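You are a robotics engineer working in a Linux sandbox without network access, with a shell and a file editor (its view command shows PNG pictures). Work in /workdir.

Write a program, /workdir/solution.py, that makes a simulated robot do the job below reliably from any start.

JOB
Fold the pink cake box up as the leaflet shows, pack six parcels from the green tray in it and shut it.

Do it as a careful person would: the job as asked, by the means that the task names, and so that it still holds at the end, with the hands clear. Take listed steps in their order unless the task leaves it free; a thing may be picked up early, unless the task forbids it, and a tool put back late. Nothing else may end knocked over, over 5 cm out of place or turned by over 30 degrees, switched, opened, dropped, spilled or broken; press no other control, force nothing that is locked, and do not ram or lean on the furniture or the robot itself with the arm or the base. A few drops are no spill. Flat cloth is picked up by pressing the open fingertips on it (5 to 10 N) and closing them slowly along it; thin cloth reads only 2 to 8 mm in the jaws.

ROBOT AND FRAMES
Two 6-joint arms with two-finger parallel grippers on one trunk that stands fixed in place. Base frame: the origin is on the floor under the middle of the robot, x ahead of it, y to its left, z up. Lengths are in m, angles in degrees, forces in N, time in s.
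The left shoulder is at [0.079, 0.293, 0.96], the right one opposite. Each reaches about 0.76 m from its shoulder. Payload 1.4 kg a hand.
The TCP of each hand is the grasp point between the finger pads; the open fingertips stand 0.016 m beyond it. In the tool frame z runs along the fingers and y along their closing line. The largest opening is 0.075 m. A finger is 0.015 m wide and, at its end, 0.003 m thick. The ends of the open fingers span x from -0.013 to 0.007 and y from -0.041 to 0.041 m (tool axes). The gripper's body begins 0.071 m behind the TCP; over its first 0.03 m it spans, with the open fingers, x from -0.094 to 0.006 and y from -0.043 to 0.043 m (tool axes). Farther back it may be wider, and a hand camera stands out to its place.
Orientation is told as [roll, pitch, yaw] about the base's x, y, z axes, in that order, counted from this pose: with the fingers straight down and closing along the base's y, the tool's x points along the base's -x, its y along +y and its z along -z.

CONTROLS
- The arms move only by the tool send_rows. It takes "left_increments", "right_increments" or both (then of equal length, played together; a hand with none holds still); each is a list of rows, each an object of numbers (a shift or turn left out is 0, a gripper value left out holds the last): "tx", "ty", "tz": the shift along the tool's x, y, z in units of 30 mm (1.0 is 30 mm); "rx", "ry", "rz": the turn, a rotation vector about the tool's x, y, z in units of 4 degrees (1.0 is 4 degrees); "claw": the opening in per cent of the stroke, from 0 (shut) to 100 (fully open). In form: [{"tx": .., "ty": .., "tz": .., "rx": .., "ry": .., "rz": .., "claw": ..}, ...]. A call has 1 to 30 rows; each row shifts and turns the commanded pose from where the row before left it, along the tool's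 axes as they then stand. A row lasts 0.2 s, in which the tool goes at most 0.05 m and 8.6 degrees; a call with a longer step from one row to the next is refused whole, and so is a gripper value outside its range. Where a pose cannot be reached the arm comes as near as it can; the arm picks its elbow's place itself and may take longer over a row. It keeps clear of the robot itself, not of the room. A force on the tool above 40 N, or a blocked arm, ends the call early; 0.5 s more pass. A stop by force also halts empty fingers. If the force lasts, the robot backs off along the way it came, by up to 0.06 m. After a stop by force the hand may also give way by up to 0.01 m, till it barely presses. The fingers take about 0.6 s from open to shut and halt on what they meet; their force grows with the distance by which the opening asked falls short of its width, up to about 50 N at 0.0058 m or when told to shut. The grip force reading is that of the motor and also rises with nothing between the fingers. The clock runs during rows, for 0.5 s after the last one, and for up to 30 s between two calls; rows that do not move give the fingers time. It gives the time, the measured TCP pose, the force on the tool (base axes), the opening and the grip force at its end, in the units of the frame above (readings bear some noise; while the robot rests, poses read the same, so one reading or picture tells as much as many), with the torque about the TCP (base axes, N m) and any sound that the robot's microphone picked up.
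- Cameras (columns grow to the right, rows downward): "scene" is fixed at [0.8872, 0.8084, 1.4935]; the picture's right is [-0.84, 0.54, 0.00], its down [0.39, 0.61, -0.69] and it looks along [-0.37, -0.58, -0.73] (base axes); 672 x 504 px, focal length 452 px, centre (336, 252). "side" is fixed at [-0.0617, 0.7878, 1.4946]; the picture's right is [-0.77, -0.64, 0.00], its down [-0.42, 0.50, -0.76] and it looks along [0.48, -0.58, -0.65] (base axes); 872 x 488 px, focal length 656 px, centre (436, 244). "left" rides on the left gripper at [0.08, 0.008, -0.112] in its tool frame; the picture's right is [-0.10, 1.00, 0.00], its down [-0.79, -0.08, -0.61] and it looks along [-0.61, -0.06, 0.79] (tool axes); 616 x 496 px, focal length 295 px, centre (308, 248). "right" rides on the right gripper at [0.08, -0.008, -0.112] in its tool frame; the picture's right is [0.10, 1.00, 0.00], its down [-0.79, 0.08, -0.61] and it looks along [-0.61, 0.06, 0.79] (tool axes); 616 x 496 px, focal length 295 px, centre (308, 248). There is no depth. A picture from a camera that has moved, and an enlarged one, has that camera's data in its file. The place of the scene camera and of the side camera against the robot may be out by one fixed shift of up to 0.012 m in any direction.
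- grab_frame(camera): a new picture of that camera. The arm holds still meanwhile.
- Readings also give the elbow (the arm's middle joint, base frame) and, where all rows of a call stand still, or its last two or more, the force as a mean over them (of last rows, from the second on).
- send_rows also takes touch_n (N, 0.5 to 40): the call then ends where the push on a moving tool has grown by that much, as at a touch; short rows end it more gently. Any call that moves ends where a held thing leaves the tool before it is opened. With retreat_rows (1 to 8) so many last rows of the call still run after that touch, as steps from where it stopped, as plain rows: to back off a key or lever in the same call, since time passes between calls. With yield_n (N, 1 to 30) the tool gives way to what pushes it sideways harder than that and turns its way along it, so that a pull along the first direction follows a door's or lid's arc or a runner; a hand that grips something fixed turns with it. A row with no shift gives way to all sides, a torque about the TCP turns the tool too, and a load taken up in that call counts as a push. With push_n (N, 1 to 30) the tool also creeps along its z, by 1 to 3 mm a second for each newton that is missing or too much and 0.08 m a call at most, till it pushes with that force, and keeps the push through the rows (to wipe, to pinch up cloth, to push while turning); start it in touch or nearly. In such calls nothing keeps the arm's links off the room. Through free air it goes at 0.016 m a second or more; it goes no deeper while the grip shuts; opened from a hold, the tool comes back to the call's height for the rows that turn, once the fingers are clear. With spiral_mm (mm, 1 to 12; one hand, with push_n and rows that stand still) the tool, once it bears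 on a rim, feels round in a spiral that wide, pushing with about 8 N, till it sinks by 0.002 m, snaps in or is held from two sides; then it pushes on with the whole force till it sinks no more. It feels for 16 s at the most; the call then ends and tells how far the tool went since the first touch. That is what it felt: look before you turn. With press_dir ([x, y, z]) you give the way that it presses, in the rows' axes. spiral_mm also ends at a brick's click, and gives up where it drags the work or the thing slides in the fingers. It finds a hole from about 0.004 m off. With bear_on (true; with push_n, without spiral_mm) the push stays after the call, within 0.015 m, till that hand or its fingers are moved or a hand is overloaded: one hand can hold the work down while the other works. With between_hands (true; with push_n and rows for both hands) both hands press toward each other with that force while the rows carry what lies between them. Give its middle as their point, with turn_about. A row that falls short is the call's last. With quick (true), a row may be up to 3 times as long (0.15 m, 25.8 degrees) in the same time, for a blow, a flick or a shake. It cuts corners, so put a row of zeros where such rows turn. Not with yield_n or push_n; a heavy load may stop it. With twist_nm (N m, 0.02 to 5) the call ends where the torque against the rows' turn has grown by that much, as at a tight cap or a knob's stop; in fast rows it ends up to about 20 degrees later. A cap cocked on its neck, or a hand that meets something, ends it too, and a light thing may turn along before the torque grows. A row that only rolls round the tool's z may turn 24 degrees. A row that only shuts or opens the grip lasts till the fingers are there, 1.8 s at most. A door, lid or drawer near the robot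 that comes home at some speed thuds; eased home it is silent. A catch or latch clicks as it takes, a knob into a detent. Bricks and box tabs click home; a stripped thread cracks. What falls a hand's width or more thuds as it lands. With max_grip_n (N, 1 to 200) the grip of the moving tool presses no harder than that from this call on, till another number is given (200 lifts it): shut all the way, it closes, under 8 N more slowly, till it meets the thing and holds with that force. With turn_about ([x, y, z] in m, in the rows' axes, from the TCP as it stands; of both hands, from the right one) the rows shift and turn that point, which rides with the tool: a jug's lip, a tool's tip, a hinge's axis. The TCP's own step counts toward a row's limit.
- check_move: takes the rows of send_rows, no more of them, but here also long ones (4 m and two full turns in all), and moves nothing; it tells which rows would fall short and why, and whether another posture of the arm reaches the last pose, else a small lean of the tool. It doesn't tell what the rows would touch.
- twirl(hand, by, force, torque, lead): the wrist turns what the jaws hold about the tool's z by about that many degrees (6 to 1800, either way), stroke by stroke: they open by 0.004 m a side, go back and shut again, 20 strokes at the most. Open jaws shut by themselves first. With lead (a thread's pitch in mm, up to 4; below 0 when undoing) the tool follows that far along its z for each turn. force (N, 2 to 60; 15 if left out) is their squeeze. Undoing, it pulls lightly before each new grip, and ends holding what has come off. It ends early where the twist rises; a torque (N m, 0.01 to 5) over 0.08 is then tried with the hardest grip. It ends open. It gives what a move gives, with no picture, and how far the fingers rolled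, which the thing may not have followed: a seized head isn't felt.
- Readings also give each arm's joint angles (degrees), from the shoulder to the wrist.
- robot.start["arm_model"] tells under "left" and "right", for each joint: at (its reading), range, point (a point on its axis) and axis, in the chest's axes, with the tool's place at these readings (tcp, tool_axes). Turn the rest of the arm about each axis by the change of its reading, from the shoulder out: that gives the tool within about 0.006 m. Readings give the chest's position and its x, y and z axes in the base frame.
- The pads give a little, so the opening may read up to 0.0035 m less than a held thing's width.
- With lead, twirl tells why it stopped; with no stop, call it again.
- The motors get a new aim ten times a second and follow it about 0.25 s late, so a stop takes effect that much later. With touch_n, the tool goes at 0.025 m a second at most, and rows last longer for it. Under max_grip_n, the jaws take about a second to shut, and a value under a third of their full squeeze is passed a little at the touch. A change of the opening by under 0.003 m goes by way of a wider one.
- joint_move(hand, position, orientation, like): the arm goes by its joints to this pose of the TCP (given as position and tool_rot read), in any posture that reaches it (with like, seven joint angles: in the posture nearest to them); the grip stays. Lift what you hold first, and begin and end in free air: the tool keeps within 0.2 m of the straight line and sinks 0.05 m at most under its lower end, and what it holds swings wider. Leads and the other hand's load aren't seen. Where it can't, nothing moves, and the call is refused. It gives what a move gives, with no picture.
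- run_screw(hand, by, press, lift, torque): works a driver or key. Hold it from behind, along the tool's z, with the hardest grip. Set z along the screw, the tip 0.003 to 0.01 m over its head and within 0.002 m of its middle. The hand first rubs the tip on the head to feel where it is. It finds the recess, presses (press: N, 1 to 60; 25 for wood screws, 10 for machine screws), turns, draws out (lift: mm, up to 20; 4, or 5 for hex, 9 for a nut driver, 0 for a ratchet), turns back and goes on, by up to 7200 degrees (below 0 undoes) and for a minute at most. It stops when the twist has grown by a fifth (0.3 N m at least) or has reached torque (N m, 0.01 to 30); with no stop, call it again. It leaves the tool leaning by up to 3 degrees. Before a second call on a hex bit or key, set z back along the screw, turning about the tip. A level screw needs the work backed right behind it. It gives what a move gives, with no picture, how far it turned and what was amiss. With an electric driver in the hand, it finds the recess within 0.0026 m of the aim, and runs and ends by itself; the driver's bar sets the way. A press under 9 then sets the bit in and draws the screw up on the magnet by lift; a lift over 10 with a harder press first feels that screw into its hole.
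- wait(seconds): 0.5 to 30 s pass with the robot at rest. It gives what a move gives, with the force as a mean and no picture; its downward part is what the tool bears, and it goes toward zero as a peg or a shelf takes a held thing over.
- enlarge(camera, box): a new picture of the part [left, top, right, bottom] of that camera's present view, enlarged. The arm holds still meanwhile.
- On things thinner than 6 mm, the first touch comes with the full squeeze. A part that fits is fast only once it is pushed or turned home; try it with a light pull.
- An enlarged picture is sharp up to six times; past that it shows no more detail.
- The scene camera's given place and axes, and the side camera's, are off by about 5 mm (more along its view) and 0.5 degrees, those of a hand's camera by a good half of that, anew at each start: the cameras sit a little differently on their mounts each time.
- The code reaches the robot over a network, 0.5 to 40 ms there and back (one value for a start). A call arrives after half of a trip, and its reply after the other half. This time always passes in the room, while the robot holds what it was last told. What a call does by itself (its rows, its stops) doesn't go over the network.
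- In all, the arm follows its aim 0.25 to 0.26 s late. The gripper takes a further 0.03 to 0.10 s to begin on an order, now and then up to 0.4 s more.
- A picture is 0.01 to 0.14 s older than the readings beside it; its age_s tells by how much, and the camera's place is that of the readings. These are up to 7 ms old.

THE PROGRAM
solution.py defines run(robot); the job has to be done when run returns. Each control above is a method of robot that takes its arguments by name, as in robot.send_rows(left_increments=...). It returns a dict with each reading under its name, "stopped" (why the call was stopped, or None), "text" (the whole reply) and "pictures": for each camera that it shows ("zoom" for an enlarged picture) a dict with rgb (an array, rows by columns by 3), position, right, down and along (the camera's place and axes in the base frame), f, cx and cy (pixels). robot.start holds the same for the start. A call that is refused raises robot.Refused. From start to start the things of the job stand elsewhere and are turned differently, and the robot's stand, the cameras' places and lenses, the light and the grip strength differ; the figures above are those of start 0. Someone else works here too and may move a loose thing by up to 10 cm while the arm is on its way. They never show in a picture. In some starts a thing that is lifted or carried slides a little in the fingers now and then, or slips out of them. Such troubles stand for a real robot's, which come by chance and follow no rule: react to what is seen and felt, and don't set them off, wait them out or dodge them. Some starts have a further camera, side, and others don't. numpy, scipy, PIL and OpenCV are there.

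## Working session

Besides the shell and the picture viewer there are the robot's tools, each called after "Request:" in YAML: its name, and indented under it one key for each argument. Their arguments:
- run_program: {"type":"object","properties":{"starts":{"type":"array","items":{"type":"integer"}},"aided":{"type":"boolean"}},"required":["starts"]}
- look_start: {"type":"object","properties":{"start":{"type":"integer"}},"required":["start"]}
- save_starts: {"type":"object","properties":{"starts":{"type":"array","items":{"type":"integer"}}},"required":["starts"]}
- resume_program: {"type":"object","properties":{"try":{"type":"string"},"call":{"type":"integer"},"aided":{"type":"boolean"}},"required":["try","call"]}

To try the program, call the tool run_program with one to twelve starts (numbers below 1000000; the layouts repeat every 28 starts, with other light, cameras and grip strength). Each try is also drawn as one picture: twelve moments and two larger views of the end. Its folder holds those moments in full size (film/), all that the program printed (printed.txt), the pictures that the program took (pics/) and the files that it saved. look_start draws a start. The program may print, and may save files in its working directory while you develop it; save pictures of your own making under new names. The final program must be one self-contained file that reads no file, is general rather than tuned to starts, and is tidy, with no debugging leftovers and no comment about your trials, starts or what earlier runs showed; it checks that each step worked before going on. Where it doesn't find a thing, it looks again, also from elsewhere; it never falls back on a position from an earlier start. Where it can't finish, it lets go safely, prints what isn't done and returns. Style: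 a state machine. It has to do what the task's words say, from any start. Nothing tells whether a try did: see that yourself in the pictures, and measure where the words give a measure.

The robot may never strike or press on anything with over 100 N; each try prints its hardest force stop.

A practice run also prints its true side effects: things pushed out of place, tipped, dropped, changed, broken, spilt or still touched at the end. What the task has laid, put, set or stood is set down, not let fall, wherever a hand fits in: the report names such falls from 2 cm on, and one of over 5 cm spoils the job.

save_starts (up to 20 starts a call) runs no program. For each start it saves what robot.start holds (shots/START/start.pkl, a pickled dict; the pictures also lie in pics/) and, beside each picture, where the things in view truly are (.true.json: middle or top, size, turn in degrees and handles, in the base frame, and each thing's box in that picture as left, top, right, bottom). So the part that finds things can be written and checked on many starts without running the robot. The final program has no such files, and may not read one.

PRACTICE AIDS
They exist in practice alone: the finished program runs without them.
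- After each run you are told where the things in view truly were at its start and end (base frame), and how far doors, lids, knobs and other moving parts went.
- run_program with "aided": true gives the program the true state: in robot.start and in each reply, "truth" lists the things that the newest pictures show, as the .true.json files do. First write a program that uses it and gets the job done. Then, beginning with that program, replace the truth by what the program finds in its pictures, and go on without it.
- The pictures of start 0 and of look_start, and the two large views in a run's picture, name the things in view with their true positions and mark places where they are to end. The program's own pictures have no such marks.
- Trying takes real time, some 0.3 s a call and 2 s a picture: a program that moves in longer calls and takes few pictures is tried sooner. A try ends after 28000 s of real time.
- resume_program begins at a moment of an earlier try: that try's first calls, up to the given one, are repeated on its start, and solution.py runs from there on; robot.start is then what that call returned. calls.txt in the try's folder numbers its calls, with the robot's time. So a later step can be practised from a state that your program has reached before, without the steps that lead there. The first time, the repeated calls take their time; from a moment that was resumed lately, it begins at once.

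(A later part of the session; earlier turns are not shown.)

```bash
cd /workdir && cat src/7_folds.py
```

```text
# ---------------------------------------------------------------- folding a flap with one hand
WIDE = 0.074
PIN = 23
STEEP = 43
# For each flap that lies flat at first: its length, and the stretch of its hinge that has a straight edge.
FLAPS = {'near': (0.04905, -0.068, 0.068), 'far': (0.04905, -0.068, 0.068),
         'near wing': (0.041, 0.199, 0.263), 'far wing': (0.041, -0.263, -0.199),
         'tuck': (0.04, -0.06, 0.06), 'inner': (0.0457, -0.024, 0.024)}


def fold_for(rest):
    """How far a crease must be folded, and held, to spring back to this angle."""
    return (rest + 6.2) / 0.648


class Section:
    """The plane across a crease, in which a hand with its jaws across that crease works.

    Points are (outward, up) from the hinge; with a tilt above 0 the fingers point outward. The hand may also be
    pitched along the hinge, and flipped. Its inner finger is the one on the parent panel's side.
    """

    def __init__(self, world, hinge, hand, offset, pitch, flip):
        self.world, self.hinge, self.hand, self.offset, self.pitch, self.flip = world, hinge, hand, offset, pitch, flip
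        self.locate()

    def locate(self):
        parent, point, out, _ = PANELS[self.hinge]
        fold, shift = self.world.frames()[parent]
        self.out = unit((fold @ out) * [1, 1, 0])
        self.along = cross(self.out, UP)
        self.origin = fold @ point + shift + self.offset * self.along
        self.origin[2] = TABLE + CARD / 2
        self.upright = about(self.out, self.pitch) @ np.column_stack([-self.flip * self.along, self.flip * self.out, -UP])
        self.corner = 0. if self.pitch == 0 else 0.005 if self.upright[2, 0] < 0 else -0.006

    def inner_tip(self, opening):
        return np.array([self.corner, -self.flip * opening / 2, FINGERTIP])

    def pose(self, point, tilt, opening):
        """The pose that puts the inner fingertip at this point."""
        tool = about(self.along, tilt) @ self.upright
        return self.origin + point[0] * self.out + point[1] * UP - tool @ self.inner_tip(opening), tool

    def press(self, force, opening, outer_share=0., inward=0.1):
        return -force * (UP + inward * self.out), self.inner_tip((opening + CARD) * (1 - 2 * outer_share))


def foothold(inset, tilt):
    """Where the inner fingertip stands on the parent panel."""
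    return np.array([-inset, CARD / 2 + 0.003 * max(0, ray(tilt)[1])])


def nip_span(length, angle, tilt, inset):
    """The opening at which the outer finger bears on the flap, and how far up that finger the flap's edge lies."""
    foot, outside = foothold(inset, tilt), ray(angle - 90)
    edge = length * ray(angle) + CARD / 2 * outside - foot
    opening = edge @ ray(tilt) if angle < 90 + tilt else (CARD / 2 - foot @ outside) / (ray(tilt) @ outside)
    return opening, edge @ ray(tilt + 90)


def plan_nip(world, hinge, inset, wanted, narrowest=0.065):
    """The handiest section across the crease, and how far the hand can tilt in it."""
    _, first, last = FLAPS[hinge]
    tilts, options = np.r_[-4, np.linspace(1, wanted, 11)], []
    for offset, pitch, flip in product(np.linspace(first, last, 5), (0, 12, -12, 24, -24), (1, -1)):
        section = Section(world, hinge, 'left', offset, pitch, flip)
        tcps, tools = map(np.array, zip(*(section.pose(foothold(inset, t), t, 0.065) for t in tilts)))
        joints, slack = world.arms['left'].reach(tcps, tools)
        closed = tcps + tools @ (section.inner_tip(0.065) - section.inner_tip(narrowest))
        slack = np.minimum(slack, world.arms['left'].reach(closed, tools)[1] + 3)
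        free = (slack > np.interp(tilts, [20, 36], [5, 9])) & (np.abs(joints - joints[0]).max(1) < 2.5)
        if free[tilts < 25].all():
            free[1:] &= world.room_for('left', tcps[1:], tools[1:], 0.065, carried_by([hinge])) > 0
            count = int(np.cumprod(free).sum())
            if count and tilts[count - 1] > 22:
                worth = (tilts[count - 1] - 0.3 * abs(pitch) + 0.4 * min(slack[:count].min(), 20)
                         - 80 * abs(offset - (first + last) / 2))
                options.append((worth, section, tilts[count - 1]))
    if not options:
        raise Trouble(f'the {hinge} flap is out of reach')
    return max(options, key=lambda option: option[0])[1:]


def nip(mover, hinge, goal):
    """Pin the parent panel with one fingertip, and fold the flap farther with the other.

    The edge of a low flap cannot slide on the finger, so the hand tilts about the pinning fingertip and carries it
    up; a steep flap is folded on by the jaws. From flat, it takes three nips or so.
    """
    world = mover.world
    length, start = FLAPS[hinge][0], max(world.angles[hinge], 0)
    flat, steep = start < 8, start > STEEP
    inset = min(0.9 * length, WIDE - (0.008 if steep else 0.005) - length * ray(start)[0])
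    section, most = plan_nip(world, hinge, inset, *((36,) if flat else (40, 0.02) if steep else (min(52, goal - 82),)))
    hand, arm = section.hand, mover.arms[section.hand]
    span, depth = nip_span(length, start, 0, inset)
    lean, share = (-2.8, 0.2) if flat else (0., 0.)

    def carried(tilt):
        """The opening with the edge still as far up the finger as at first."""
        return inset * ray(tilt)[0] + np.sqrt(max(length ** 2 - (max(depth, 0) + inset * ray(tilt)[1]) ** 2, 0))

    def over(height, opening=WIDE):
        return section.pose(foothold(inset, 0) + [0, height], lean, opening)

    def follow(*rows, **options):
        mover.follow(hand, *rows, insist=True, **options)

    edge = length * ray(start)[1]
    mover.travel(hand, over(edge + 0.012), WIDE)
    mover.confirm(hand)
    if abs(max(world.angles[hinge], 0) - start) > 6:
        return
    section.locate()
    world.loosen(hinge, 0, 36 if flat else 110)
    mover.settle(hand, over(edge + 0.008), 0.0012, 2)
    descent = [over(height) for height in np.linspace(edge + 0.008, 0.003, int(edge / 0.012) + 2)[1:]]
    follow(descent + [over(0)] * 3, None, [section.press(force, WIDE, share, 0) for force in [0] * (len(descent) + 1) + [5, 10]])
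    if steep:
        tilts = np.linspace(0, most, int(most / 4.5) + 2)
        upright = nip_span(length, min(goal, 90), 0, inset)[0] - 0.001
        openings = np.linspace(WIDE, upright, 7)[1:]
        follow([over(0, held(openings, k)) for k in range(7)], openings, [section.press(16, opening) for opening in openings])
        angles = np.r_[np.linspace(90, 100, len(tilts)), np.linspace(100, goal, max(int((goal - 100) / 4), 0) + 2)[1:]]
        tilts = np.r_[tilts, [most] * (len(angles) - len(tilts))]
        spans = np.array([nip_span(length, min(angle, goal), tilt, inset)[0] for angle, tilt in zip(angles, tilts)])
        for part in np.array_split(np.arange(len(tilts)), 3):
            follow([section.pose(foothold(inset, tilts[k]), tilts[k], spans[k]) for k in part], spans[part] - 0.0015,
                   [section.press(PIN, spans[k]) for k in part])
    else:
        follow([over(0, span - 0.001)] * 5, [span - 0.016],
               [section.press(force, span, share) for force in (13, 13, 13, 16, 19)], max_grip_n=9)
        tilts = np.r_[np.linspace(lean, 2, 8 if flat else 3), np.linspace(2, most, int(most / (2.6 if start < 20 else 4)) + 1)[1:]]
        spans = np.array([carried(tilt) for tilt in tilts]) + arm.opening - span
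        squeezes = [13] if flat else [11 if start < 20 else 7, 7]
        for part, squeeze in zip(np.array_split(np.arange(len(tilts)), len(squeezes)), squeezes):
            least = max(spans[part[-1]] - 0.007, nip_span(length, goal, tilts[part[-1]], inset)[0] - 0.001)
            follow([section.pose(foothold(inset, tilts[k]), tilts[k], spans[k]) for k in part], [least],
                   [section.press(PIN, spans[k]) for k in part], max_grip_n=squeeze)
    if not flat:
        mover.rest(6 if goal > 130 and steep else 3)
    openings = np.r_[arm.opening, np.linspace(arm.opening, WIDE, int((WIDE - arm.opening) / 0.011) + 2)]
    tilts = np.linspace(most, 10, int(most / 8) + 2)[1:]
    follow([section.pose(foothold(inset, most), most, opening) for opening in openings]
           + [section.pose(foothold(inset, t) + [0, 0.003 * k], t, WIDE) for k, t in enumerate(tilts)]
           + [section.pose([-inset, height], 10, WIDE) for height in (0.035, 0.065)],
           openings, [section.press(force, opening, 0, 0) for force, opening in
                      [*zip(np.linspace(12, 7, len(openings)), openings), (4, WIDE), (0, WIDE)]], max_grip_n=200)
    if arm.opening < 0.06 or arm.pose[0][2] < TABLE + 0.05:
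        raise Trouble(f'the hand has not come free of the {hinge} flap')
    look_across(mover, section, (-0.14, -0.12, -0.1, -0.08) if flat else (-0.07, -0.05, -0.09) if steep else (-0.01, 0.01, -0.03))


def look_across(mover, section, places):
    """Look at a flap from the first of these places across its crease that the hand reaches."""
    for outward in places:
        if mover.arms[section.hand].reach(*section.pose([outward, 0.085], 10, 0))[1] > 4:
            mover.travel(section.hand, section.pose([outward, 0.085], 10, 0), 0.)
            break
    mover.look(section.hand)


def look_again(mover, hinge):
    """A flap that was left in mid-fold is looked at across its crease: from above, two leans of it look alike."""
    if (hinge,) in mover.world.loose:
        section = plan_nip(mover.world, hinge, 0.03, 30)[0]
        mover.world.loosen(hinge, 0, 110)
        look_across(mover, section, (-0.09, -0.07, -0.05))


# ---------------------------------------------------------------- folding with both hands
def lowest_tip(tool):
    """The corner of the shut fingertips that comes down first."""
    return mm(*(np.clip(-tool[2, :2] * 12, -1, 1) * [5.5, 2.5]), 16)


def plan_pin(world, hand, spots, other):
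    """The pose in which the shut fingers best hold the card down at one of these spots of the box."""
    away = unit(world.box_place - world.arms[hand].points[0])[:2]
    motions = []
    for spot in spots:
        point = np.r_[world.in_room(spot)[:2], TABLE + CARD]
        point[0] = max(point[0], world.table_edge + 0.025)
        motions += [(0.3 * cost, [point + 0.004 * UP - tool @ lowest_tip(tool)], [tool])
                    for cost, tool in stances(25 * away, (0, 14, 28), range(-180, 180, 20))]
    for berth in (0.03, 0.008):
        if motion := handiest(world, hand, motions, 0, 0.003, other=other, berth=berth):
            return motion[1][0] - 0.004 * UP, motion[2][0]
    return None


def pin(mover, hand, pose, force):
    mover.travel(hand, raised(pose, 0.02), 0.)
    pose, = mover.confirm(hand, pose)
    mover.pins[hand] = pose, force
    mover.follow(hand, [raised(pose, height) for height in (0.013, 0.007, 0.002)] + [pose] * 3, None,
                 [(-part * force * UP, lowest_tip(pose[1])) for part in (0, 0, 0, 0.2, 0.6, 1)])
    return pose


def unpin(mover, hand, rise=0.04):
    pose, force = mover.pins.pop(hand)
    mover.follow(hand, [pose] * 2 + [raised(pose, height) for height in (0.005, *np.arange(0.02, rise + 0.001, 0.02))], None,
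                 [(-part * force * UP, lowest_tip(pose[1])) for part in (0.5, 0)])


def check_pinch(mover, panel):
    if not 0.0008 < mover.arms['left'].opening < 0.0042:
        raise Trouble(f'the jaws have missed the {panel}')


def ear_grip(world, ear, angle, flip, pitch, lead=0):
    """The pose in which the jaws hold the upper edge of an ear of an upright wall, or stand askew by a lead."""
    wall, hinge, out, outline = PANELS[ear]
    fold, shift = world.frames({wall: 91, ear: angle})[ear]
    along = unit((world.frames({wall: 91, ear: angle + lead})[ear][0] @ out) * [1, 1, 0])
    tool = about(cross(along, UP), pitch) @ np.column_stack([flip * along, flip * cross(along, UP), -UP])
    return fold @ (hinge + 0.045 * out + [0.127 * np.sign(outline[0, 0]), 0, 0]) + shift - tool @ TIP, tool


def ear_limit(flip, pitch):
    """The angle of an ear at which the finger that holds it meets the wall."""
    reach = 0.038 - 0.017 * np.tan(np.radians(pitch + (41 if flip > 0 else 0)))
    return 175 - np.degrees(np.arctan2(0.0075, reach))


def plan_ear(world, ear):
    """The grip that turns an ear the farthest (flip, pitch, lead), the angle that it gets to, and the other hand's pin."""
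    arm, start = world.arms['left'], world.angles[ear]
    spots = [mm(x, y, 0) for x, y in ((-62, -165), (0, -165), (62, -165), (-62, -115), (62, -115))]
    for most, flip in product((157, 150, 143, 136), (-1, 1) if ear.startswith('near') else (1, -1)):
        motions = []
        for pitch, lead in product((0, 10, -10, 20, -20), (0, 12, 24)):
            end = min(most, ear_limit(flip, pitch))
            poses = [ear_grip(world, ear, angle, flip, pitch) for angle in np.linspace(start + lead, end, 7)]
            tcps, tools = map(np.array, zip(ear_grip(world, ear, start, flip, pitch, lead), *poses))
            motions.append((0.3 * abs(pitch) + 0.5 * lead + most - end, tcps, tools, flip, pitch, lead, end))
        if motion := handiest(world, 'left', motions, 0.004, 0, ignore=[ear, PANELS[ear][0]], other=[]):
            swept = [block for joints in arm.reach(*motion[1:3])[0] for block in arm.blocks(joints, 0.04)]
            if anchor := plan_pin(world, 'right', spots, swept):
                return *motion[3:], anchor
    raise Trouble(f'the {ear} is out of reach')


def turn_ear(mover, ear):
    """Pinch an ear and turn it about its crease, past the right angle and back; the other hand holds the box."""
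    world = mover.world
    flip, pitch, lead, end, anchor = plan_ear(world, ear)
    mover.travel('left', raised(ear_grip(world, ear, world.angles[ear], flip, pitch, lead), 0.04), 0.044 + lead / 3000)
    pin(mover, 'right', anchor, 14)
    mover.confirm('left')
    start, rest = world.angles[ear], min(89, 0.565 * (end - 13.5) + 10)
    first = ear_grip(world, ear, start, flip, pitch, lead)
    out, back = ([ear_grip(world, ear, angle, flip, pitch) for angle in np.linspace(a, b, int(abs(b - a) / 8) + 2)]
                 for a, b in ((start + lead, end), (end, rest)))
    world.loosen(ear, -30, 130)
    mover.settle('left', raised(first, 0.035), 0.002, 2)
    mover.follow('left', [raised(first, height) for height in (0.022, 0.01, 0, 0)])
    mover.follow('left', [between(first, out[0], share) for share in (0.3, 0.6, 1, 1, 1, 1)], 0.)
    check_pinch(mover, ear)
    mover.follow('left', out + out[-1:] * 18 + back + back[-1:])
    mover.follow('left', back[-1:] * 3 + [raised(back[-1], height) for height in (0.01, 0.03, 0.05)], 0.024)
    unpin(mover, 'right')
    mover.park('right')
    if not mover.glance('left'):
        raise Trouble('the box is not where it was')
    world.expect(ear, world.angles[ear], 4)


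# ---------------------------------------------------------------- the front wall
LATCHED = 90, 84, 96
# The angles of the front wall, its rim and the inner wall: as lifted, half rolled, rolled but loose, and fast.
FRONT_SHAPES = ([(front, 8, 10) for front in range(0, 55, 6)] + [(70, 65, 70), (80, 70, 85), LATCHED]
< truncated lines 277-304 >
... ray(angle) + 0.0045 * ray(angle - 90), tilt, 0., 2.5 * ray(angle + 90), 0.))
    for angle in np.r_[90:187:8, 186, 186]:
        tip = top + radius * ray(angle) + np.interp(angle, [90, 180], [0.0045, CARD / 2]) * ray(angle - 90)
        backing = np.interp(angle, [90, 114, 162, 186], [0.006, 0.02, 0.02, 0.008])
        force = np.array([np.interp(angle, [130, 186], [-4, -2]), 7 * ray(angle)[0]])
        steps.append((tip, tilt, (backing - tip[0]) / ray(tilt)[0], force, 0.))
    return steps


def propping_steps(tilt):
    """A front that has been rolled before needs only to be pushed upright."""
    steps = [(mm(75, up), tilt, 0., np.zeros(2), 0.) for up in (85, 50, 24)]
    return steps + [(0.04 * ray(angle) + 0.003 * ray(angle - 90), tilt, 0., 2 * ray(angle + 90), 0.) for angle in range(20, 91, 7)]


def combing_steps(tilt):
    """Astride the front wall, the inner finger takes the inner wall down and the jaws shut it against the wall."""
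    steps = [(mm(-35, up), tilt, 0.056, np.array([-press / 4, -press]), 0.) for up, press in ((85, 0), (62, 0), (48, 0), (40, 2), (35, 4), (35, 4))]
    steps += [(mm(-37, 34), part * tilt, 0.062, np.array([0., -4]), 0.) for part in (0.73, 0.46, 0.23, 0)]
    return steps + [(mm(out, up), 0, (backing - out) / 1000, np.array([0., -press]), 0.) for out, up, backing, press in (
        (-35, 31, 20, 4), (-35, 29, 10, 4), (-34, 26, 3, 4), (-32, 22, 2, 3), (-27, 18, 2, 2), (-22, 16, 2, 0),
        (-17, 16, 1.5, 0), (-12, 16.5, 0.5, 0), (-8, 17, -1, 0), (-8, 17, -3.5, 0), (-8, 17, -3.5, 0))]


def pressing_steps(tilt):
    """The shut fingers press the rim down, so that the tabs sink into their slots."""
    return [(mm(-10, up), tilt, 0., np.array([0., -press]), 0.)
            for up, press in ((75, 0), (66, 0), (60, 0), (56, 0), (53, 5), (53, 10), (52, 15), (52, 20), (52, 25))]


class Stroke:
    """A hand's steps in a section across a wall, and how well they suit the arm."""

    def __init__(self, world, wall, hand, steps, offset, pitch, flip):
        self.world, self.hand, self.steps = world, hand, steps
        self.section = Section(world, wall, hand, offset, pitch, flip)
        self.openings = [step[2] for step in steps]
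        self.locate()
        self.tcps, self.tools = map(np.array, zip(*self.poses))
        self.joints, slack = world.arms[hand].reach(self.tcps, self.tools)
        self.slack = slack.min() if np.ptp(self.joints, axis=0).max() < 2.5 else -1
        self.worth = min(self.slack, 20) - 0.3 * abs(pitch)

    def locate(self):
        section = self.section
        section.locate()
        self.poses = [section.pose(tip, tilt, opening) for tip, tilt, opening, _, _ in self.steps]
        self.pushes = [(force[0] * section.out + force[1] * UP, section.inner_tip(opening * (1 - 2 * share)))
                       for _, _, opening, force, share in self.steps]

    def room(self, part=slice(None), other=()):
        ignore = carried_by([self.section.hinge]) | {'near front ear', 'far front ear'}
        return self.world.room_for(self.hand, self.tcps[part] + 0.004 * UP, self.tools[part], self.openings[part][-1],
                                   ignore, other=other).min()

    def swept(self, part=slice(None, None, 3)):
        arm = self.world.arms[self.hand]
        return [block for joints, opening in zip(self.joints[part], self.openings[part]) for block in arm.blocks(joints, opening)]

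    def begin(self, mover, look):
        """Go to the first step, and suit the steps to what a look from there shows."""
        mover.travel(self.hand, self.poses[0], self.openings[0])
        if look:
            look(self.hand)
        self.locate()
        mover.settle(self.hand, self.poses[0], 0.0012, 2)

    def run(self, mover, *marks):
        """Go through the steps from the first mark to the last, with a pause at each."""
        for part in map(slice, marks, marks[1:]):
            mover.follow(self.hand, self.poses[part], self.openings[part], self.pushes[part])


def strokes(world, hand, ways, offsets, pitches, wall='front'):
    """The strokes that a hand can make, the handiest first."""
    found = [Stroke(world, wall, hand, *choice) for choice in product(ways, offsets, pitches, (-1, 1))]
    return sorted((stroke for stroke in found if stroke.slack > 4 and stroke.room() > 0), key=lambda stroke: -stroke.worth)


def creasing_steps(start, tilt, press):
    """The shut fingers take a side wall over from outside, press it down firmly and let it come back."""
    def step(angle, force):
        lean = max(angle, 90 + tilt)
        tip = FLAPS['near'][0] * ray(angle) - 0.012 * ray(lean) + CARD / 2 * ray(lean - 90) + 0.003 * ray(tilt)
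        return tip, tilt, 0., force * ray(angle + np.interp(angle, [90, 140], [90, 100])), 0.

    first = step(start, 0)[0] + 0.014 * ray(tilt)
    steps = [(first + up * ray(90 + min(tilt, 0)), tilt, 0., np.zeros(2), 0.) for up in (0.035, 0.018, 0)]
    steps += [step(angle, 4.5) for angle in np.linspace(start, 125, int((125 - start) / 7) + 2)]
    steps += [step(angle, np.interp(angle, [125, 146], [4.5, press])) for angle in (130, 134, 138, 142, 146)]
    steps += [step(angle, force) for angle, force in ((143, press / 2), (136, 3), (126, 2), (116, 1), (106, 0), (96, 0), (86, 0))]
    return steps + [(mm(*tip), tilt, 0., np.zeros(2), 0.) for tip in ((20, 45), (20, 65), (15, 85))]


def plan_crease(world, wall, press):
    ways = [creasing_steps(min(world.angles[wall], 80), tilt, press) for tilt in (-12, 0, 12, 24)]
    for stroke in strokes(world, 'left', ways, (0,), (0, 12, -12, 24, -24), wall)[:4]:
        spots = [mm(x, y, 0) for x, y in ((0, -112), (-40, -112), (40, -112))]
        if anchor := plan_pin(world, 'right', spots, stroke.swept()):
            return stroke, anchor
    raise Trouble(f'the {wall} wall is out of reach')


def crease_wall(mover, wall, press):
    """Fold a side wall well past upright, so that it stays upright; the other hand holds the box."""
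    world = mover.world
    start, (stroke, anchor) = world.angles[wall], plan_crease(world, wall, press)
    mover.travel('left', stroke.poses[0], 0.)
    pin(mover, 'right', anchor, 20)
    stroke.begin(mover, mover.confirm)
    if world.angles[wall] < start - 8:
        raise Trouble(f'the {wall} wall is lower than it seemed')
    world.loosen(wall, 20, 110)
    stroke.run(mover, 1, 3, -15, -10)
    mover.rest(6)
    stroke.run(mover, -10, None)
    unpin(mover, 'right')
    mover.park('right')
    for ear in carried_by([wall]) - {wall}:
        world.expect(ear, -11, 3)
    look_across(mover, stroke.section, (-0.07, -0.05, -0.09))


def floor_pin(world, stroke):
    return plan_pin(world, 'left', [mm(x, 30, 0) for x in (0, -30, 30)], stroke.swept() + stroke.swept(slice(-1, None)))


def plan_lift(world):
    for lift in strokes(world, 'right', [lifting_steps()], (0, -0.02, 0.02), range(-40, 41, 8))[:4]:
        if anchor := floor_pin(world, lift):
            return lift, anchor
    raise Trouble('the front cannot be lifted where the box lies')


def plan_roll(world, steps):
    """How the right hand rolls the front over, how the left one takes over from it, and where it first pins the floor."""
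    rolls = strokes(world, 'right', [steps(tilt) for tilt in (-32, -42)], (0.068, -0.068), range(-24, 37, 12))
    combs = strokes(world, 'left', [combing_steps(tilt) for tilt in (14, 26)], (-0.06, -0.04, 0.04, 0.06), range(-24, 37, 12))
    pairs = [(roll.worth + comb.worth - 1000 * max(0.02 - room, 0), roll, comb)
             for roll in rolls for holding in [roll.swept(slice(-1, None))] for comb in combs
             if roll.section.offset * comb.section.offset < 0 and (room := comb.room(slice(0, 6, 2), holding)) > 0]
    for _, roll, comb in sorted(pairs, key=lambda pair: -pair[0])[:4]:
        if anchor := floor_pin(world, roll):
            return roll, comb, anchor
    raise Trouble('the front cannot be rolled where the box lies')


def lift_front(mover):
    world = mover.world
    lift, anchor = plan_lift(world)
    pin(mover, 'left', anchor, 20)
    lift.begin(mover, mover.confirm)
    world.loosen('front', 0, 80)
    world.expect('rim', world.angles['rim'] + 3, 5)
    world.expect('inner', world.angles['inner'], 5)
    lift.run(mover, 0, 5, 9, 14, 20, 34, None)
    unpin(mover, 'left')
    mover.look('right')


def roll_front(mover, steps):
    """Bring the front up and its inner wall over. Returns the left hand's stroke, which ends holding the two together."""
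    world = mover.world
    roll, comb, anchor = plan_roll(world, steps)
    pin(mover, 'left', anchor, 22)
    roll.begin(mover, mover.confirm)
    roll.run(mover, 1, -10, -6, -3, None)
    for hinge, angle in (('front', 90), ('rim', 58), ('inner', 20)):
        world.expect(hinge, angle, 6)
    unpin(mover, 'left', 0.08)
    comb.begin(mover, mover.confirm)
    comb.run(mover, 1, 6)
    tip, tilt, opening = roll.steps[-1][:3]
    mover.follow('right', [roll.section.pose(tip + mm(*shift), tilt, opening) for shift in ((2, 8), (10, 25), (30, 45), (60, 65), (95, 80))])
    comb.run(mover, 6, 10, 13, 16, 18, None)
    mover.follow('left', comb.poses[-1:] * 3, 0.0087)
    section, (tcp, tool) = comb.section, mover.arms['left'].pose
    world.move_box(section.origin, ((tcp + tool @ mm(0, 0, 6) - section.origin) @ section.out + 0.0033) * section.out,
                   np.degrees(angle_about(UP, section.out, section.flip * tool[:, 1])))
    for hinge, angle in zip(('front', 'rim', 'inner'), LATCHED):
        world.expect(hinge, angle, 3)
    return comb


def press_rim(mover, comb):
    """Press on the rim, and work the jaws that hold the walls together, till the tabs are home."""
    world = mover.world
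    offsets = -np.sign(comb.section.offset) * np.array([0.068, 0.05])
    presses = strokes(world, 'right', [pressing_steps(tilt) for tilt in (-45, -55)], offsets, range(-24, 37, 12))
    if mover.clicks >= 2 or not presses:
        return
    press = max(presses, key=lambda stroke: 1000 * min(stroke.room(other=world.arms['left'].blocks()), 0.015) + stroke.worth)
    press.begin(mover, None)
    press.run(mover, 1, 4, 5, 6, 7)
    for step, opening in ((7, 0.0087), (7, 0.0035), (7, 0.0092), (8, 0.005), (8, 0.0097), (5, 0.0035), (7, 0.0105)):
        if mover.clicks < 2:
            press.run(mover, step, step + 1)
            mover.follow('left', comb.poses[-1:] * 5, opening)
    mover.follow('right', press.poses[3::-1])


def release_front(mover, section):
    """Open wide before rising, so that a wall that is not fast cannot lift the box."""
    steps = ((-14, 20, 34), (-22, 22, 50), (-30, 24, 66), (-34, 26, 74), (-34, 26, 74), (-34, 45, 74), (-34, 65, 74), (-34, 90, 74))
    mover.follow('left', [section.pose(mm(out, up), 0, opening / 1000) for out, up, opening in steps],
                 [step[2] / 1000 for step in steps], max_grip_n=200)


# ---------------------------------------------------------------- shifting the box on the table
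def tray_gap(world, lie):
    """How far the box would be from the tray if it lay so."""
    place, axes, half = world.blocks['tray']
    corners = world.outline()
    points = np.vstack([corners + share * (np.roll(corners, 1, 0) - corners) for share in (0, 0.25, 0.5, 0.75)])
    points = (points - world.box_place) @ about(UP, lie[2] - world.box_lie[2]).T + np.r_[lie[:2], 0]
    return gap_to_block(((points - place) @ axes)[:, :2], -half[:2], half[:2]).min()


def clear_of_tray(world, lie, gap):
    """This lie of the box, or one so far to the left of it as leaves this gap to the tray."""
    lies = [lie + [0, shift, 0] for shift in np.arange(0, 0.2, 0.005)]
    return next((lie for lie in lies if tray_gap(world, lie) > gap), lies[-1])


def route(world, goal):
    """The lies through which the box goes to a goal without touching the tray."""
    start = world.box_lie
    least = min(tray_gap(world, start) - 0.003, 0.02)
    for detour in (0, 0.03, 0.06, 0.1):
        marks, lies = [start, start + [0, detour, 0], goal + [0, detour, 0], goal], [start]
        for a, b in zip(marks, marks[1:]):
            count = int(np.ceil(max(np.linalg.norm((b - a)[:2]) / 0.008, abs(b - a)[2] / 2)))
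            lies += list(np.linspace(a, b, count + 1)[1:])
        if all(tray_gap(world, lie) > least for lie in lies[::2]):
            break
    return lies


def drag_blank(mover, goal):
    """Press on the flat blank and draw it along; it lags behind the fingertips, and cannot be turned so."""
    world, arm = mover.world, mover.arms['left']
    shifts = np.array([1.2 * (lie - world.box_lie) * [1, 1, 0] for lie in route(world, goal)])
    point = np.r_[world.in_room(mm(0, 20, 0))[:2], TABLE + CARD]
    motions = [(0.5 * cost, point + 0.004 * UP + shifts[[0, len(shifts) // 2, -1]] - tool @ lowest_tip(tool), [tool] * 3)
               for cost, tool in stances()]
    motion = handiest(world, 'left', motions, 0, 0)
    if motion is None:
        raise Trouble('the blank is out of reach')
    tcp, tool = pin(mover, 'left', (motion[1][0] - 0.004 * UP, motion[2][0]), 6)
    start = arm.pose[0]
    mover.follow('left', [(tcp + shift, tool) for shift in shifts[1:]], None,
                 [(3 * unit(step) - 6 * UP, lowest_tip(tool)) for step in np.diff(shifts, axis=0)])
    world.move_box(start, 0.85 * (arm.pose[0] - start) * [1, 1, 0], 0)
    mover.pins.clear()
    mover.follow('left', [raised(arm.pose, height) for height in (0, 0, 0.01, 0.04, 0.08, 0.11, 0.11)])
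    mover.look('left', 0.05)


def slide_box(mover, goal):
    """Pinch the near wall, and take the box by it to a lie."""
    world, arm, lies = mover.world, mover.arms['left'], route(mover.world, goal)
    motions = []
    for offset, pitch, flip in product((0, 0.035, -0.035), (0, 12, -12, 24, -24), (1, -1)):
        grip = Section(world, 'near', 'left', offset, pitch, flip).pose([-CARD / 2, 0.026], 0, CARD)
        poses = [carried_along(grip, lies[0], lies[k]) for k in (0, len(lies) // 2, -1)]
        motions.append((0.4 * abs(pitch) + 100 * abs(offset), *map(np.array, zip(*poses))))
    motion = handiest(world, 'left', motions, CARD, 0, ignore=list(PANELS))
    if motion is None:
        raise Trouble('the near wall is out of reach')
    grip = motion[1][0], motion[2][0]
    mover.travel('left', raised(grip, 0.04), 0.026)
    grip, = mover.confirm('left', grip)
    lies = route(world, goal)
    mover.settle('left', raised(grip, 0.035), 0.002, 2)
    mover.follow('left', [raised(grip, height) for height in (0.022, 0.01, 0, 0)])
    mover.grip('left', 0.)
    check_pinch(mover, 'near wall')
    start = arm.pose
    mover.follow('left', [carried_along(raised(grip, 0.002), lies[0], lie) for lie in lies + lies[-1:] * 2])
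    end = arm.pose
    world.move_box(start[0], (end[0] - start[0]) * [1, 1, 0], np.degrees(angle_about(UP, start[1][:, 1], end[1][:, 1])))
    mover.follow('left', [raised(end, height) for height in (0, 0, 0, 0.01, 0.03, 0.06, 0.08)], 0.024)
    mover.look('left')
```

```bash
cd /workdir && cat src/6_motion.py
```

```text
# ---------------------------------------------------------------- moving
FELL_SHORT = 'the arm did not follow'
PARKED = {name: (np.array([0.28, side * 0.42, TABLE + 0.21]), about(UP, side * 25) @ FINGERS_DOWN)
          for name, side in (('left', 1), ('right', -1))}


def between(start, end, share):
    (p0, r0), (p1, r1) = start, end
    return p0 + share * (p1 - p0), r0 @ turn(share * turn_vector(r0.T @ r1))


def pose_gap(start, end):
    return np.linalg.norm(end[0] - start[0]), np.degrees(np.linalg.norm(turn_vector(start[1].T @ end[1])))


def lies_apart(one, other, distance, degrees):
    return np.linalg.norm(one[:2] - other[:2]) > distance or abs(wrapped(one[2] - other[2])) > degrees


def carried_along(pose, start, end):
    """Where a pose goes when the box goes from one lie to another."""
    change = about(UP, end[2] - start[2])
    return np.r_[end[:2], 0] + change @ (pose[0] - np.r_[start[:2], 0]), change @ pose[1]


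def held(values, k):
    return values[min(k, len(values) - 1)]


def raised(pose, height):
    return pose[0] + height * UP, pose[1]


class Mover:
    """Takes true poses of the hands and turns them into rows."""

    def __init__(self, robot, world):
        self.robot, self.world, self.arms = robot, world, world.arms
        self.aims = {name: arm.joints.copy() for name, arm in self.arms.items()}
        self.trims = {name: np.zeros(3) for name in self.arms}
        self.reply, self.adrift, self.pins, self.clicks = robot.start, set(), {}, 0

    def call(self, control, **arguments):
        reply = getattr(self.robot, control)(**arguments)
        self.clicks += str(reply.get('heard')).count('click')
        if 'left_position' in reply:
            self.reply = reply
            for arm in self.arms.values():
                arm.read(reply)
        return reply

    def rest(self, seconds=0.5):
        self.call('wait', seconds=seconds)

    def view(self, camera):
        return View(self.world, camera, self.call('grab_frame', camera=camera)['pictures'][camera])

    def close_view(self, middle, half_width=0.24):
        """The scene camera's picture of the surroundings of a point, enlarged."""
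        whole = View(self.world, 'scene', self.robot.start['pictures']['scene'])
        size = np.array(whole.hidden.shape[::-1], float)
        half = min(whole.f * half_width / whole.depth(middle), size[0] / 2) * size / size[0]
        centre = np.clip(whole.project(middle), half, size - half)
        reply = self.call('enlarge', camera='scene', box=[float(v) for v in (*(centre - half), *(centre + half))])
        return View(self.world, 'scene', reply['pictures']['zoom'])

    def glance(self, name, distance=0.02):
        """Bring the box's place and its loose creases up to date by what a hand sees from where it is."""
        self.rest()
        return self.world.study(self.view(name), distance)

    def look(self, name, distance=0.02):
        """The same where much depends on it, with the scene camera's second opinion."""
        if not self.glance(name, distance):
            raise Trouble('the box is not where it was')
        self.second_opinion()

    def second_opinion(self):
        if self.world.loose:
            self.world.study(self.close_view(self.world.outline(carried_by(sum(self.world.loose, ()))).mean(0)), 0)

    def confirm(self, name, *poses):
        """Make sure that the box still lies about where it did, and suit poses that were planned for it."""
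        lie = self.world.box_lie
        if not self.glance(name) or lies_apart(lie, self.world.box_lie, 0.014, 5):
            raise Trouble('the box has moved')
        return [carried_along(pose, lie, self.world.box_lie) for pose in poses]

    def peer(self, name, eye, targets, unlike=(), opening=None):
        """A picture of the targets, by a hand's camera from about this point."""
        self.travel(name, plan_look(self.world, name, eye, targets, unlike), opening)
        self.rest()
        return self.view(name)

    def park(self, name, opening=None):
        if pose_gap(self.aim(name), PARKED[name])[0] > 0.02:
            self.travel(name, PARKED[name], opening)

    def withdraw(self):
        """Park the right hand, and the left one first if that may be in its way."""
        if self.way_to('right', PARKED['right'], 0)[0] > 1e-4:
            self.park('left')
        self.park('right')

    def let_go(self, name, keep_grip=False):
        """Ease any press, open the jaws somewhat and lift the hand clear."""
        arm = self.arms[name]
        self.pins.pop(name, None)
        if arm.pose[0][2] < TABLE + 0.09:
            self.play({name: [arm.joints] * 4}, None if keep_grip else {name: arm.opening + 0.016})
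            self.play({name: self.way_up(name, self.aims[name], 0.13)})

    def squeeze(self, name):
        return self.reply[name + '_finger_force']

    def aim(self, name):
        """The true pose that the hand was last sent to."""
        return self.arms[name].true_chain(self.aims[name])[:2]

    def resume_from_reading(self, name):
        arm = self.arms[name]
        arm.command, self.aims[name], self.trims[name] = arm.reading, arm.joints.copy(), np.zeros(3)

    def realign(self, name):
        """After a stop, the commanded pose is not known well; a move by the joints sets it afresh."""
        self.resume_from_reading(name)
        command, reply = self.arms[name].command, self.reply
        try:
            self.call('joint_move', hand=name, position=reply[name + '_position'],
                      orientation=reply[name + '_tool_rot'], like=reply[name + '_joint angles'])
        except self.robot.Refused:
            self.adrift.add(name)
            return
        self.arms[name].command = command
        self.adrift.discard(name)

    def along_lines(self, name, poses, speed=0.1, seed=None):
        """Joint angles for each row of a way along straight lines through the poses."""
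        arm, joints = self.arms[name], self.aims[name] if seed is None else seed
        way, start = [], arm.true_chain(joints)[:2]
        for end in poses:
            distance, degrees = pose_gap(start, end)
            count = max(1, int(np.ceil(max(distance / (0.2 * speed), degrees / min(7., 100 * speed)) - 0.05)))
            for share in np.arange(1, count + 1) / count:
                last, joints = joints, arm.solve(*between(start, end, share), joints)
                if joints is None or np.abs(joints - last).max() > 0.6:
                    raise Trouble(f'the {name} hand cannot reach {np.round(end[0], 3)}')
                way.append(joints)
            start = end
        return way

    def along_joints(self, name, start, end):
        chain, way = self.arms[name].chain, [start]
        for share in np.linspace(0, 1, 121)[1:]:
            joints = start + share * (end - start)
            distance, degrees = pose_gap(chain(way[-1])[:2], chain(joints)[:2])
            if distance > 0.036 or degrees > 6 or share == 1:
                way.append(joints)
        return way[1:]

    def rows_to(self, name, joints, claw):
        """The row that takes the commanded pose to these joint angles."""
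        arm, self.aims[name] = self.arms[name], joints
        (p0, r0), (p1, r1) = arm.command, arm.chain(joints)[:2]
        distance, degrees = pose_gap((p0, r0), (p1 + self.trims[name], r1))
        p1, r1 = arm.command = between((p0, r0), (p1 + self.trims[name], r1), 1 / max(1, distance / 0.049, degrees / 8.5))
        values = np.r_[(p1 - p0) @ r0 / 0.03, np.degrees(turn_vector(r0.T @ r1)) / 4]
        row = dict(zip(('tx', 'ty', 'tz', 'rx', 'ry', 'rz'), map(float, values)))
        if claw is not None:
            row['claw'] = float(np.clip(100 * claw / STROKE, 0, 100))
        return row

    def play(self, ways, claws=None, carrying=False, insist=False, **options):
        """Send the hands along their ways of joint angles together. Returns why they were stopped, if so.

        Card that gives way between the jaws is reported as a lost load; unless a load is carried, the rows go on.
        If insisted on, they also go on after a stop by force, which a fingertip that skids under its press brings about.
        """
        claws = {name: np.atleast_1d(claw) for name, claw in (claws or {}).items()}
        steps = [{name: (held(way, k), held(claws.get(name, [None]), k)) for name, way in ways.items()}
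                 for k in range(max(map(len, ways.values())))]
        stops = 0
        while steps:
            rows = {name + '_increments': [self.rows_to(name, *step[name]) for step in steps[:30]] for name in steps[0]}
            reply = self.call('send_rows', **rows, **options)
            if stopped := reply['stopped']:
                stops, row = stops + 1, re.search(r'row (\d+)', stopped)
                standing = {name: (aim, None) for name, aim in self.aims.items()}
                self.adrift = set(self.arms)
                for name in self.arms:
                    self.resume_from_reading(name)
                if not row or stops > 3 or not ('left the tool' in stopped and not carrying or 'force' in stopped and insist):
                    return stopped
                steps = [{**standing, **step} for step in steps[min(int(row[1]), len(steps)) - 1:]]
                steps = [{name: (self.aims[name] + share * (joints - self.aims[name]), None) for name, (joints, _) in steps[0].items()}
                         for share in (0.35, 0.7, 1)] + steps
                continue
            for name in steps[0]:
                distance, degrees = pose_gap(self.arms[name].command, self.arms[name].reading)
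                if 'out of reach' in reply['text'] or distance > 0.13 or degrees > 40:
                    self.realign(name)
                    return FELL_SHORT
            steps = steps[30:]
        return None

    def line(self, name, poses, speed=0.1, opening=None, **options):
        claws = None if opening is None else {name: opening}
        return self.play({name: self.along_lines(name, poses, speed)}, claws, **options)

    def grip(self, name, opening, **options):
        return self.play({name: [self.aims[name]]}, {name: opening}, **options)

    def way_through(self, name, poses, pushes=None):
        """A row for each pose; a push is a force and the point of the tool that is to give it."""
        arm, joints, way = self.arms[name], self.aims[name], []
        for k, pose in enumerate(poses):
            joints = arm.solve(*pose, joints)
            if joints is None:
                raise Trouble(f'the {name} hand cannot reach {np.round(pose[0], 3)}')
            way.append(arm.pushing(joints, *held(pushes, k)) if pushes else joints)
        return way

    def follow(self, name, poses, openings=None, pushes=None, **options):
        claws = None if openings is None else {name: openings}
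        return self.play({name: self.way_through(name, poses, pushes)}, claws, **options)

    def way_to(self, name, pose, opening):
        """The cost and the rows of a way up, over by the joints and down, at the least height that keeps well clear of everything."""
        arm, goal = self.arms[name], self.arms[name].solve(*pose)
        if goal is None:
            raise Trouble(f'the {name} hand cannot reach {np.round(pose[0], 3)}')
        best = np.inf, None
        for height in (0, 0.08, 0.12, 0.17, 0.23, 0.3):
            up, down = self.way_up(name, self.aims[name], height), self.way_up(name, goal, height)
            way = up + self.along_joints(name, up[-1], down[-1]) + down[-2::-1]
            tcps, tools = map(np.array, zip(*(arm.true_chain(joints)[:2] for joints in way)))
            room = self.world.room_for(name, tcps, tools, max(opening, arm.opening))
            gone = np.r_[0, np.cumsum(np.linalg.norm(np.diff(tcps, axis=0), axis=1) + 0.03 * np.abs(np.diff(way, axis=0)).max(1))]
            wanted = np.minimum(np.minimum(room[0] + 0.2 * gone, room[-1] + 0.2 * (gone[-1] - gone)), 0.02)
            lack = np.square(np.maximum(wanted - room, 0)).sum()
            if lack + 1e-4 * height < best[0]:
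                best = lack + 1e-4 * height, way[1:]
            if lack < 1e-5:
                break
        return best

    def way_up(self, name, joints, height):
        arm, way = self.arms[name], [joints]
        tcp, tool = arm.true_chain(joints)[:2]
        rise = TABLE + height - tcp[2]
        for lift in np.linspace(0, rise, int(np.ceil(max(rise, 0) / 0.025)) + 1)[1:]:
            higher = arm.solve(tcp + lift * UP, tool, way[-1], np.array([3, 3, 20, 3, 3, 3]))
            way.append(way[-1] + [0, -0.06, 0, 0, 0, 0] if higher is None else higher)
        return way

    def travel(self, name, pose, opening=None):
        for _ in range(2):
            if name in self.adrift:
                self.realign(name)
            _, way = self.way_to(name, pose, self.arms[name].opening if opening is None else opening)
            if opening is None:
                stopped = self.play({name: way + way[-1:]}, carrying=True)
            else:
                stopped = self.play({name: way + way[-1:]}, {name: opening}, max_grip_n=200)
            if stopped != FELL_SHORT:
                break
        if stopped:
            raise Trouble(f'the {name} hand was stopped on its way ({stopped})')

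    def settle(self, name, pose, within=0.0008, tries=4):
        """Make up for friction and sag till the free hand truly stands at the pose."""
        arm = self.arms[name]
        for _ in range(tries):
            miss = pose[0] - arm.pose[0]
            if np.linalg.norm(miss) < within:
                break
            self.trims[name] = self.trims[name] + 0.8 * np.clip(self.aim(name)[0] - arm.pose[0], -0.01, 0.01)
            self.line(name, [pose, pose])
        return np.linalg.norm(pose[0] - arm.pose[0])


TIP = mm(0, 0, 16)


def stances(lean=(0, 0), spread=(0, 12, 24, 36), headings=range(-180, 180, 20)):
    """Ways to hold a hand, each with its departure from the wanted lean (degrees toward x and y)."""
    for size in spread:
        for direction in range(0, 360, 45 if size else 360):
            x, y = np.add(lean, size * ray(direction))
            for heading in headings:
                yield size, turn(np.radians([y, -x, 0])) @ about(UP, heading) @ FINGERS_DOWN


def handiest(world, hand, motions, opening, room=0.012, **scene):
    """Of these motions (cost, TCPs, tool axes and whatever else), the one that suits the arm best, or None."""
    arm, motions = world.arms[hand], list(motions)
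    costs, tcps, tools = (np.array(column) for column in list(zip(*motions))[:3])
    joints, slack = arm.reach(tcps, tools)
    slack = np.where(np.abs(np.diff(joints, axis=1, prepend=joints[:, :1])).max((1, 2)) < 1.5, slack.min(1), -1)
    worths = np.minimum(slack, 22) - costs - 1.5 * np.abs(joints[:, 0] - arm.joints).max(1)
    order = np.array([k for k in np.argsort(-worths) if slack[k] > 4], int)
    best, chosen = -np.inf, None
    for batch in np.array_split(order, len(order) // 40 + 1):
        if not len(batch) or worths[batch[0]] <= best:
            break
        spares = world.room_for(hand, np.vstack(tcps[batch]), np.vstack(tools[batch]), opening, rough=True, **scene)
        for k, spare in zip(batch, spares.reshape(len(batch), -1).min(1)):
            if spare > 0 and worths[k] - 1500 * max(room - spare, 0) > best:
                spare = world.room_for(hand, tcps[k], tools[k], opening, **scene).min()
                if spare > 0 and (worth := worths[k] - 1500 * max(room - spare, 0)) > best:
                    best, chosen = worth, motions[k]
    return chosen


def plan_look(world, hand, eye, targets, unlike):
    """The handiest pose from which a hand's camera sees the targets past its fingers, unlike the given tool axes."""
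    arm, motions = world.arms[hand], []
    homeward = unit((arm.points[0] - eye) * [1, 1, 0])
    for lean, tool in stances(spread=(0, 15, 30, 45)):
        novelty = min((min(pose_gap((eye, tool), (eye, other))[1], 60) for other in unlike), default=0)
        for shift in (-0.04, 0, 0.04, 0.09, 0.15):
            place = eye + shift * homeward
            seen = (targets - place) @ (tool @ arm.camera[1])
            across, down = np.abs(seen[:, 0]) / np.maximum(seen[:, 2], 0.01), seen[:, 1] / np.maximum(seen[:, 2], 0.01)
            share = np.mean((across < 1) & (down > -0.8) & (down < np.minimum(0.02 + 1.1 * across, 0.58)))
            motions.append((0.12 * lean + 150 * abs(shift) - 60 * share - 0.3 * novelty, [place - tool @ arm.camera[0]], [tool]))
    motion = handiest(world, hand, motions, STROKE, 0.03)
    if motion is None:
        raise Trouble(f'the {hand} hand finds no place to look from')
    return motion[1][0], motion[2][0]
```

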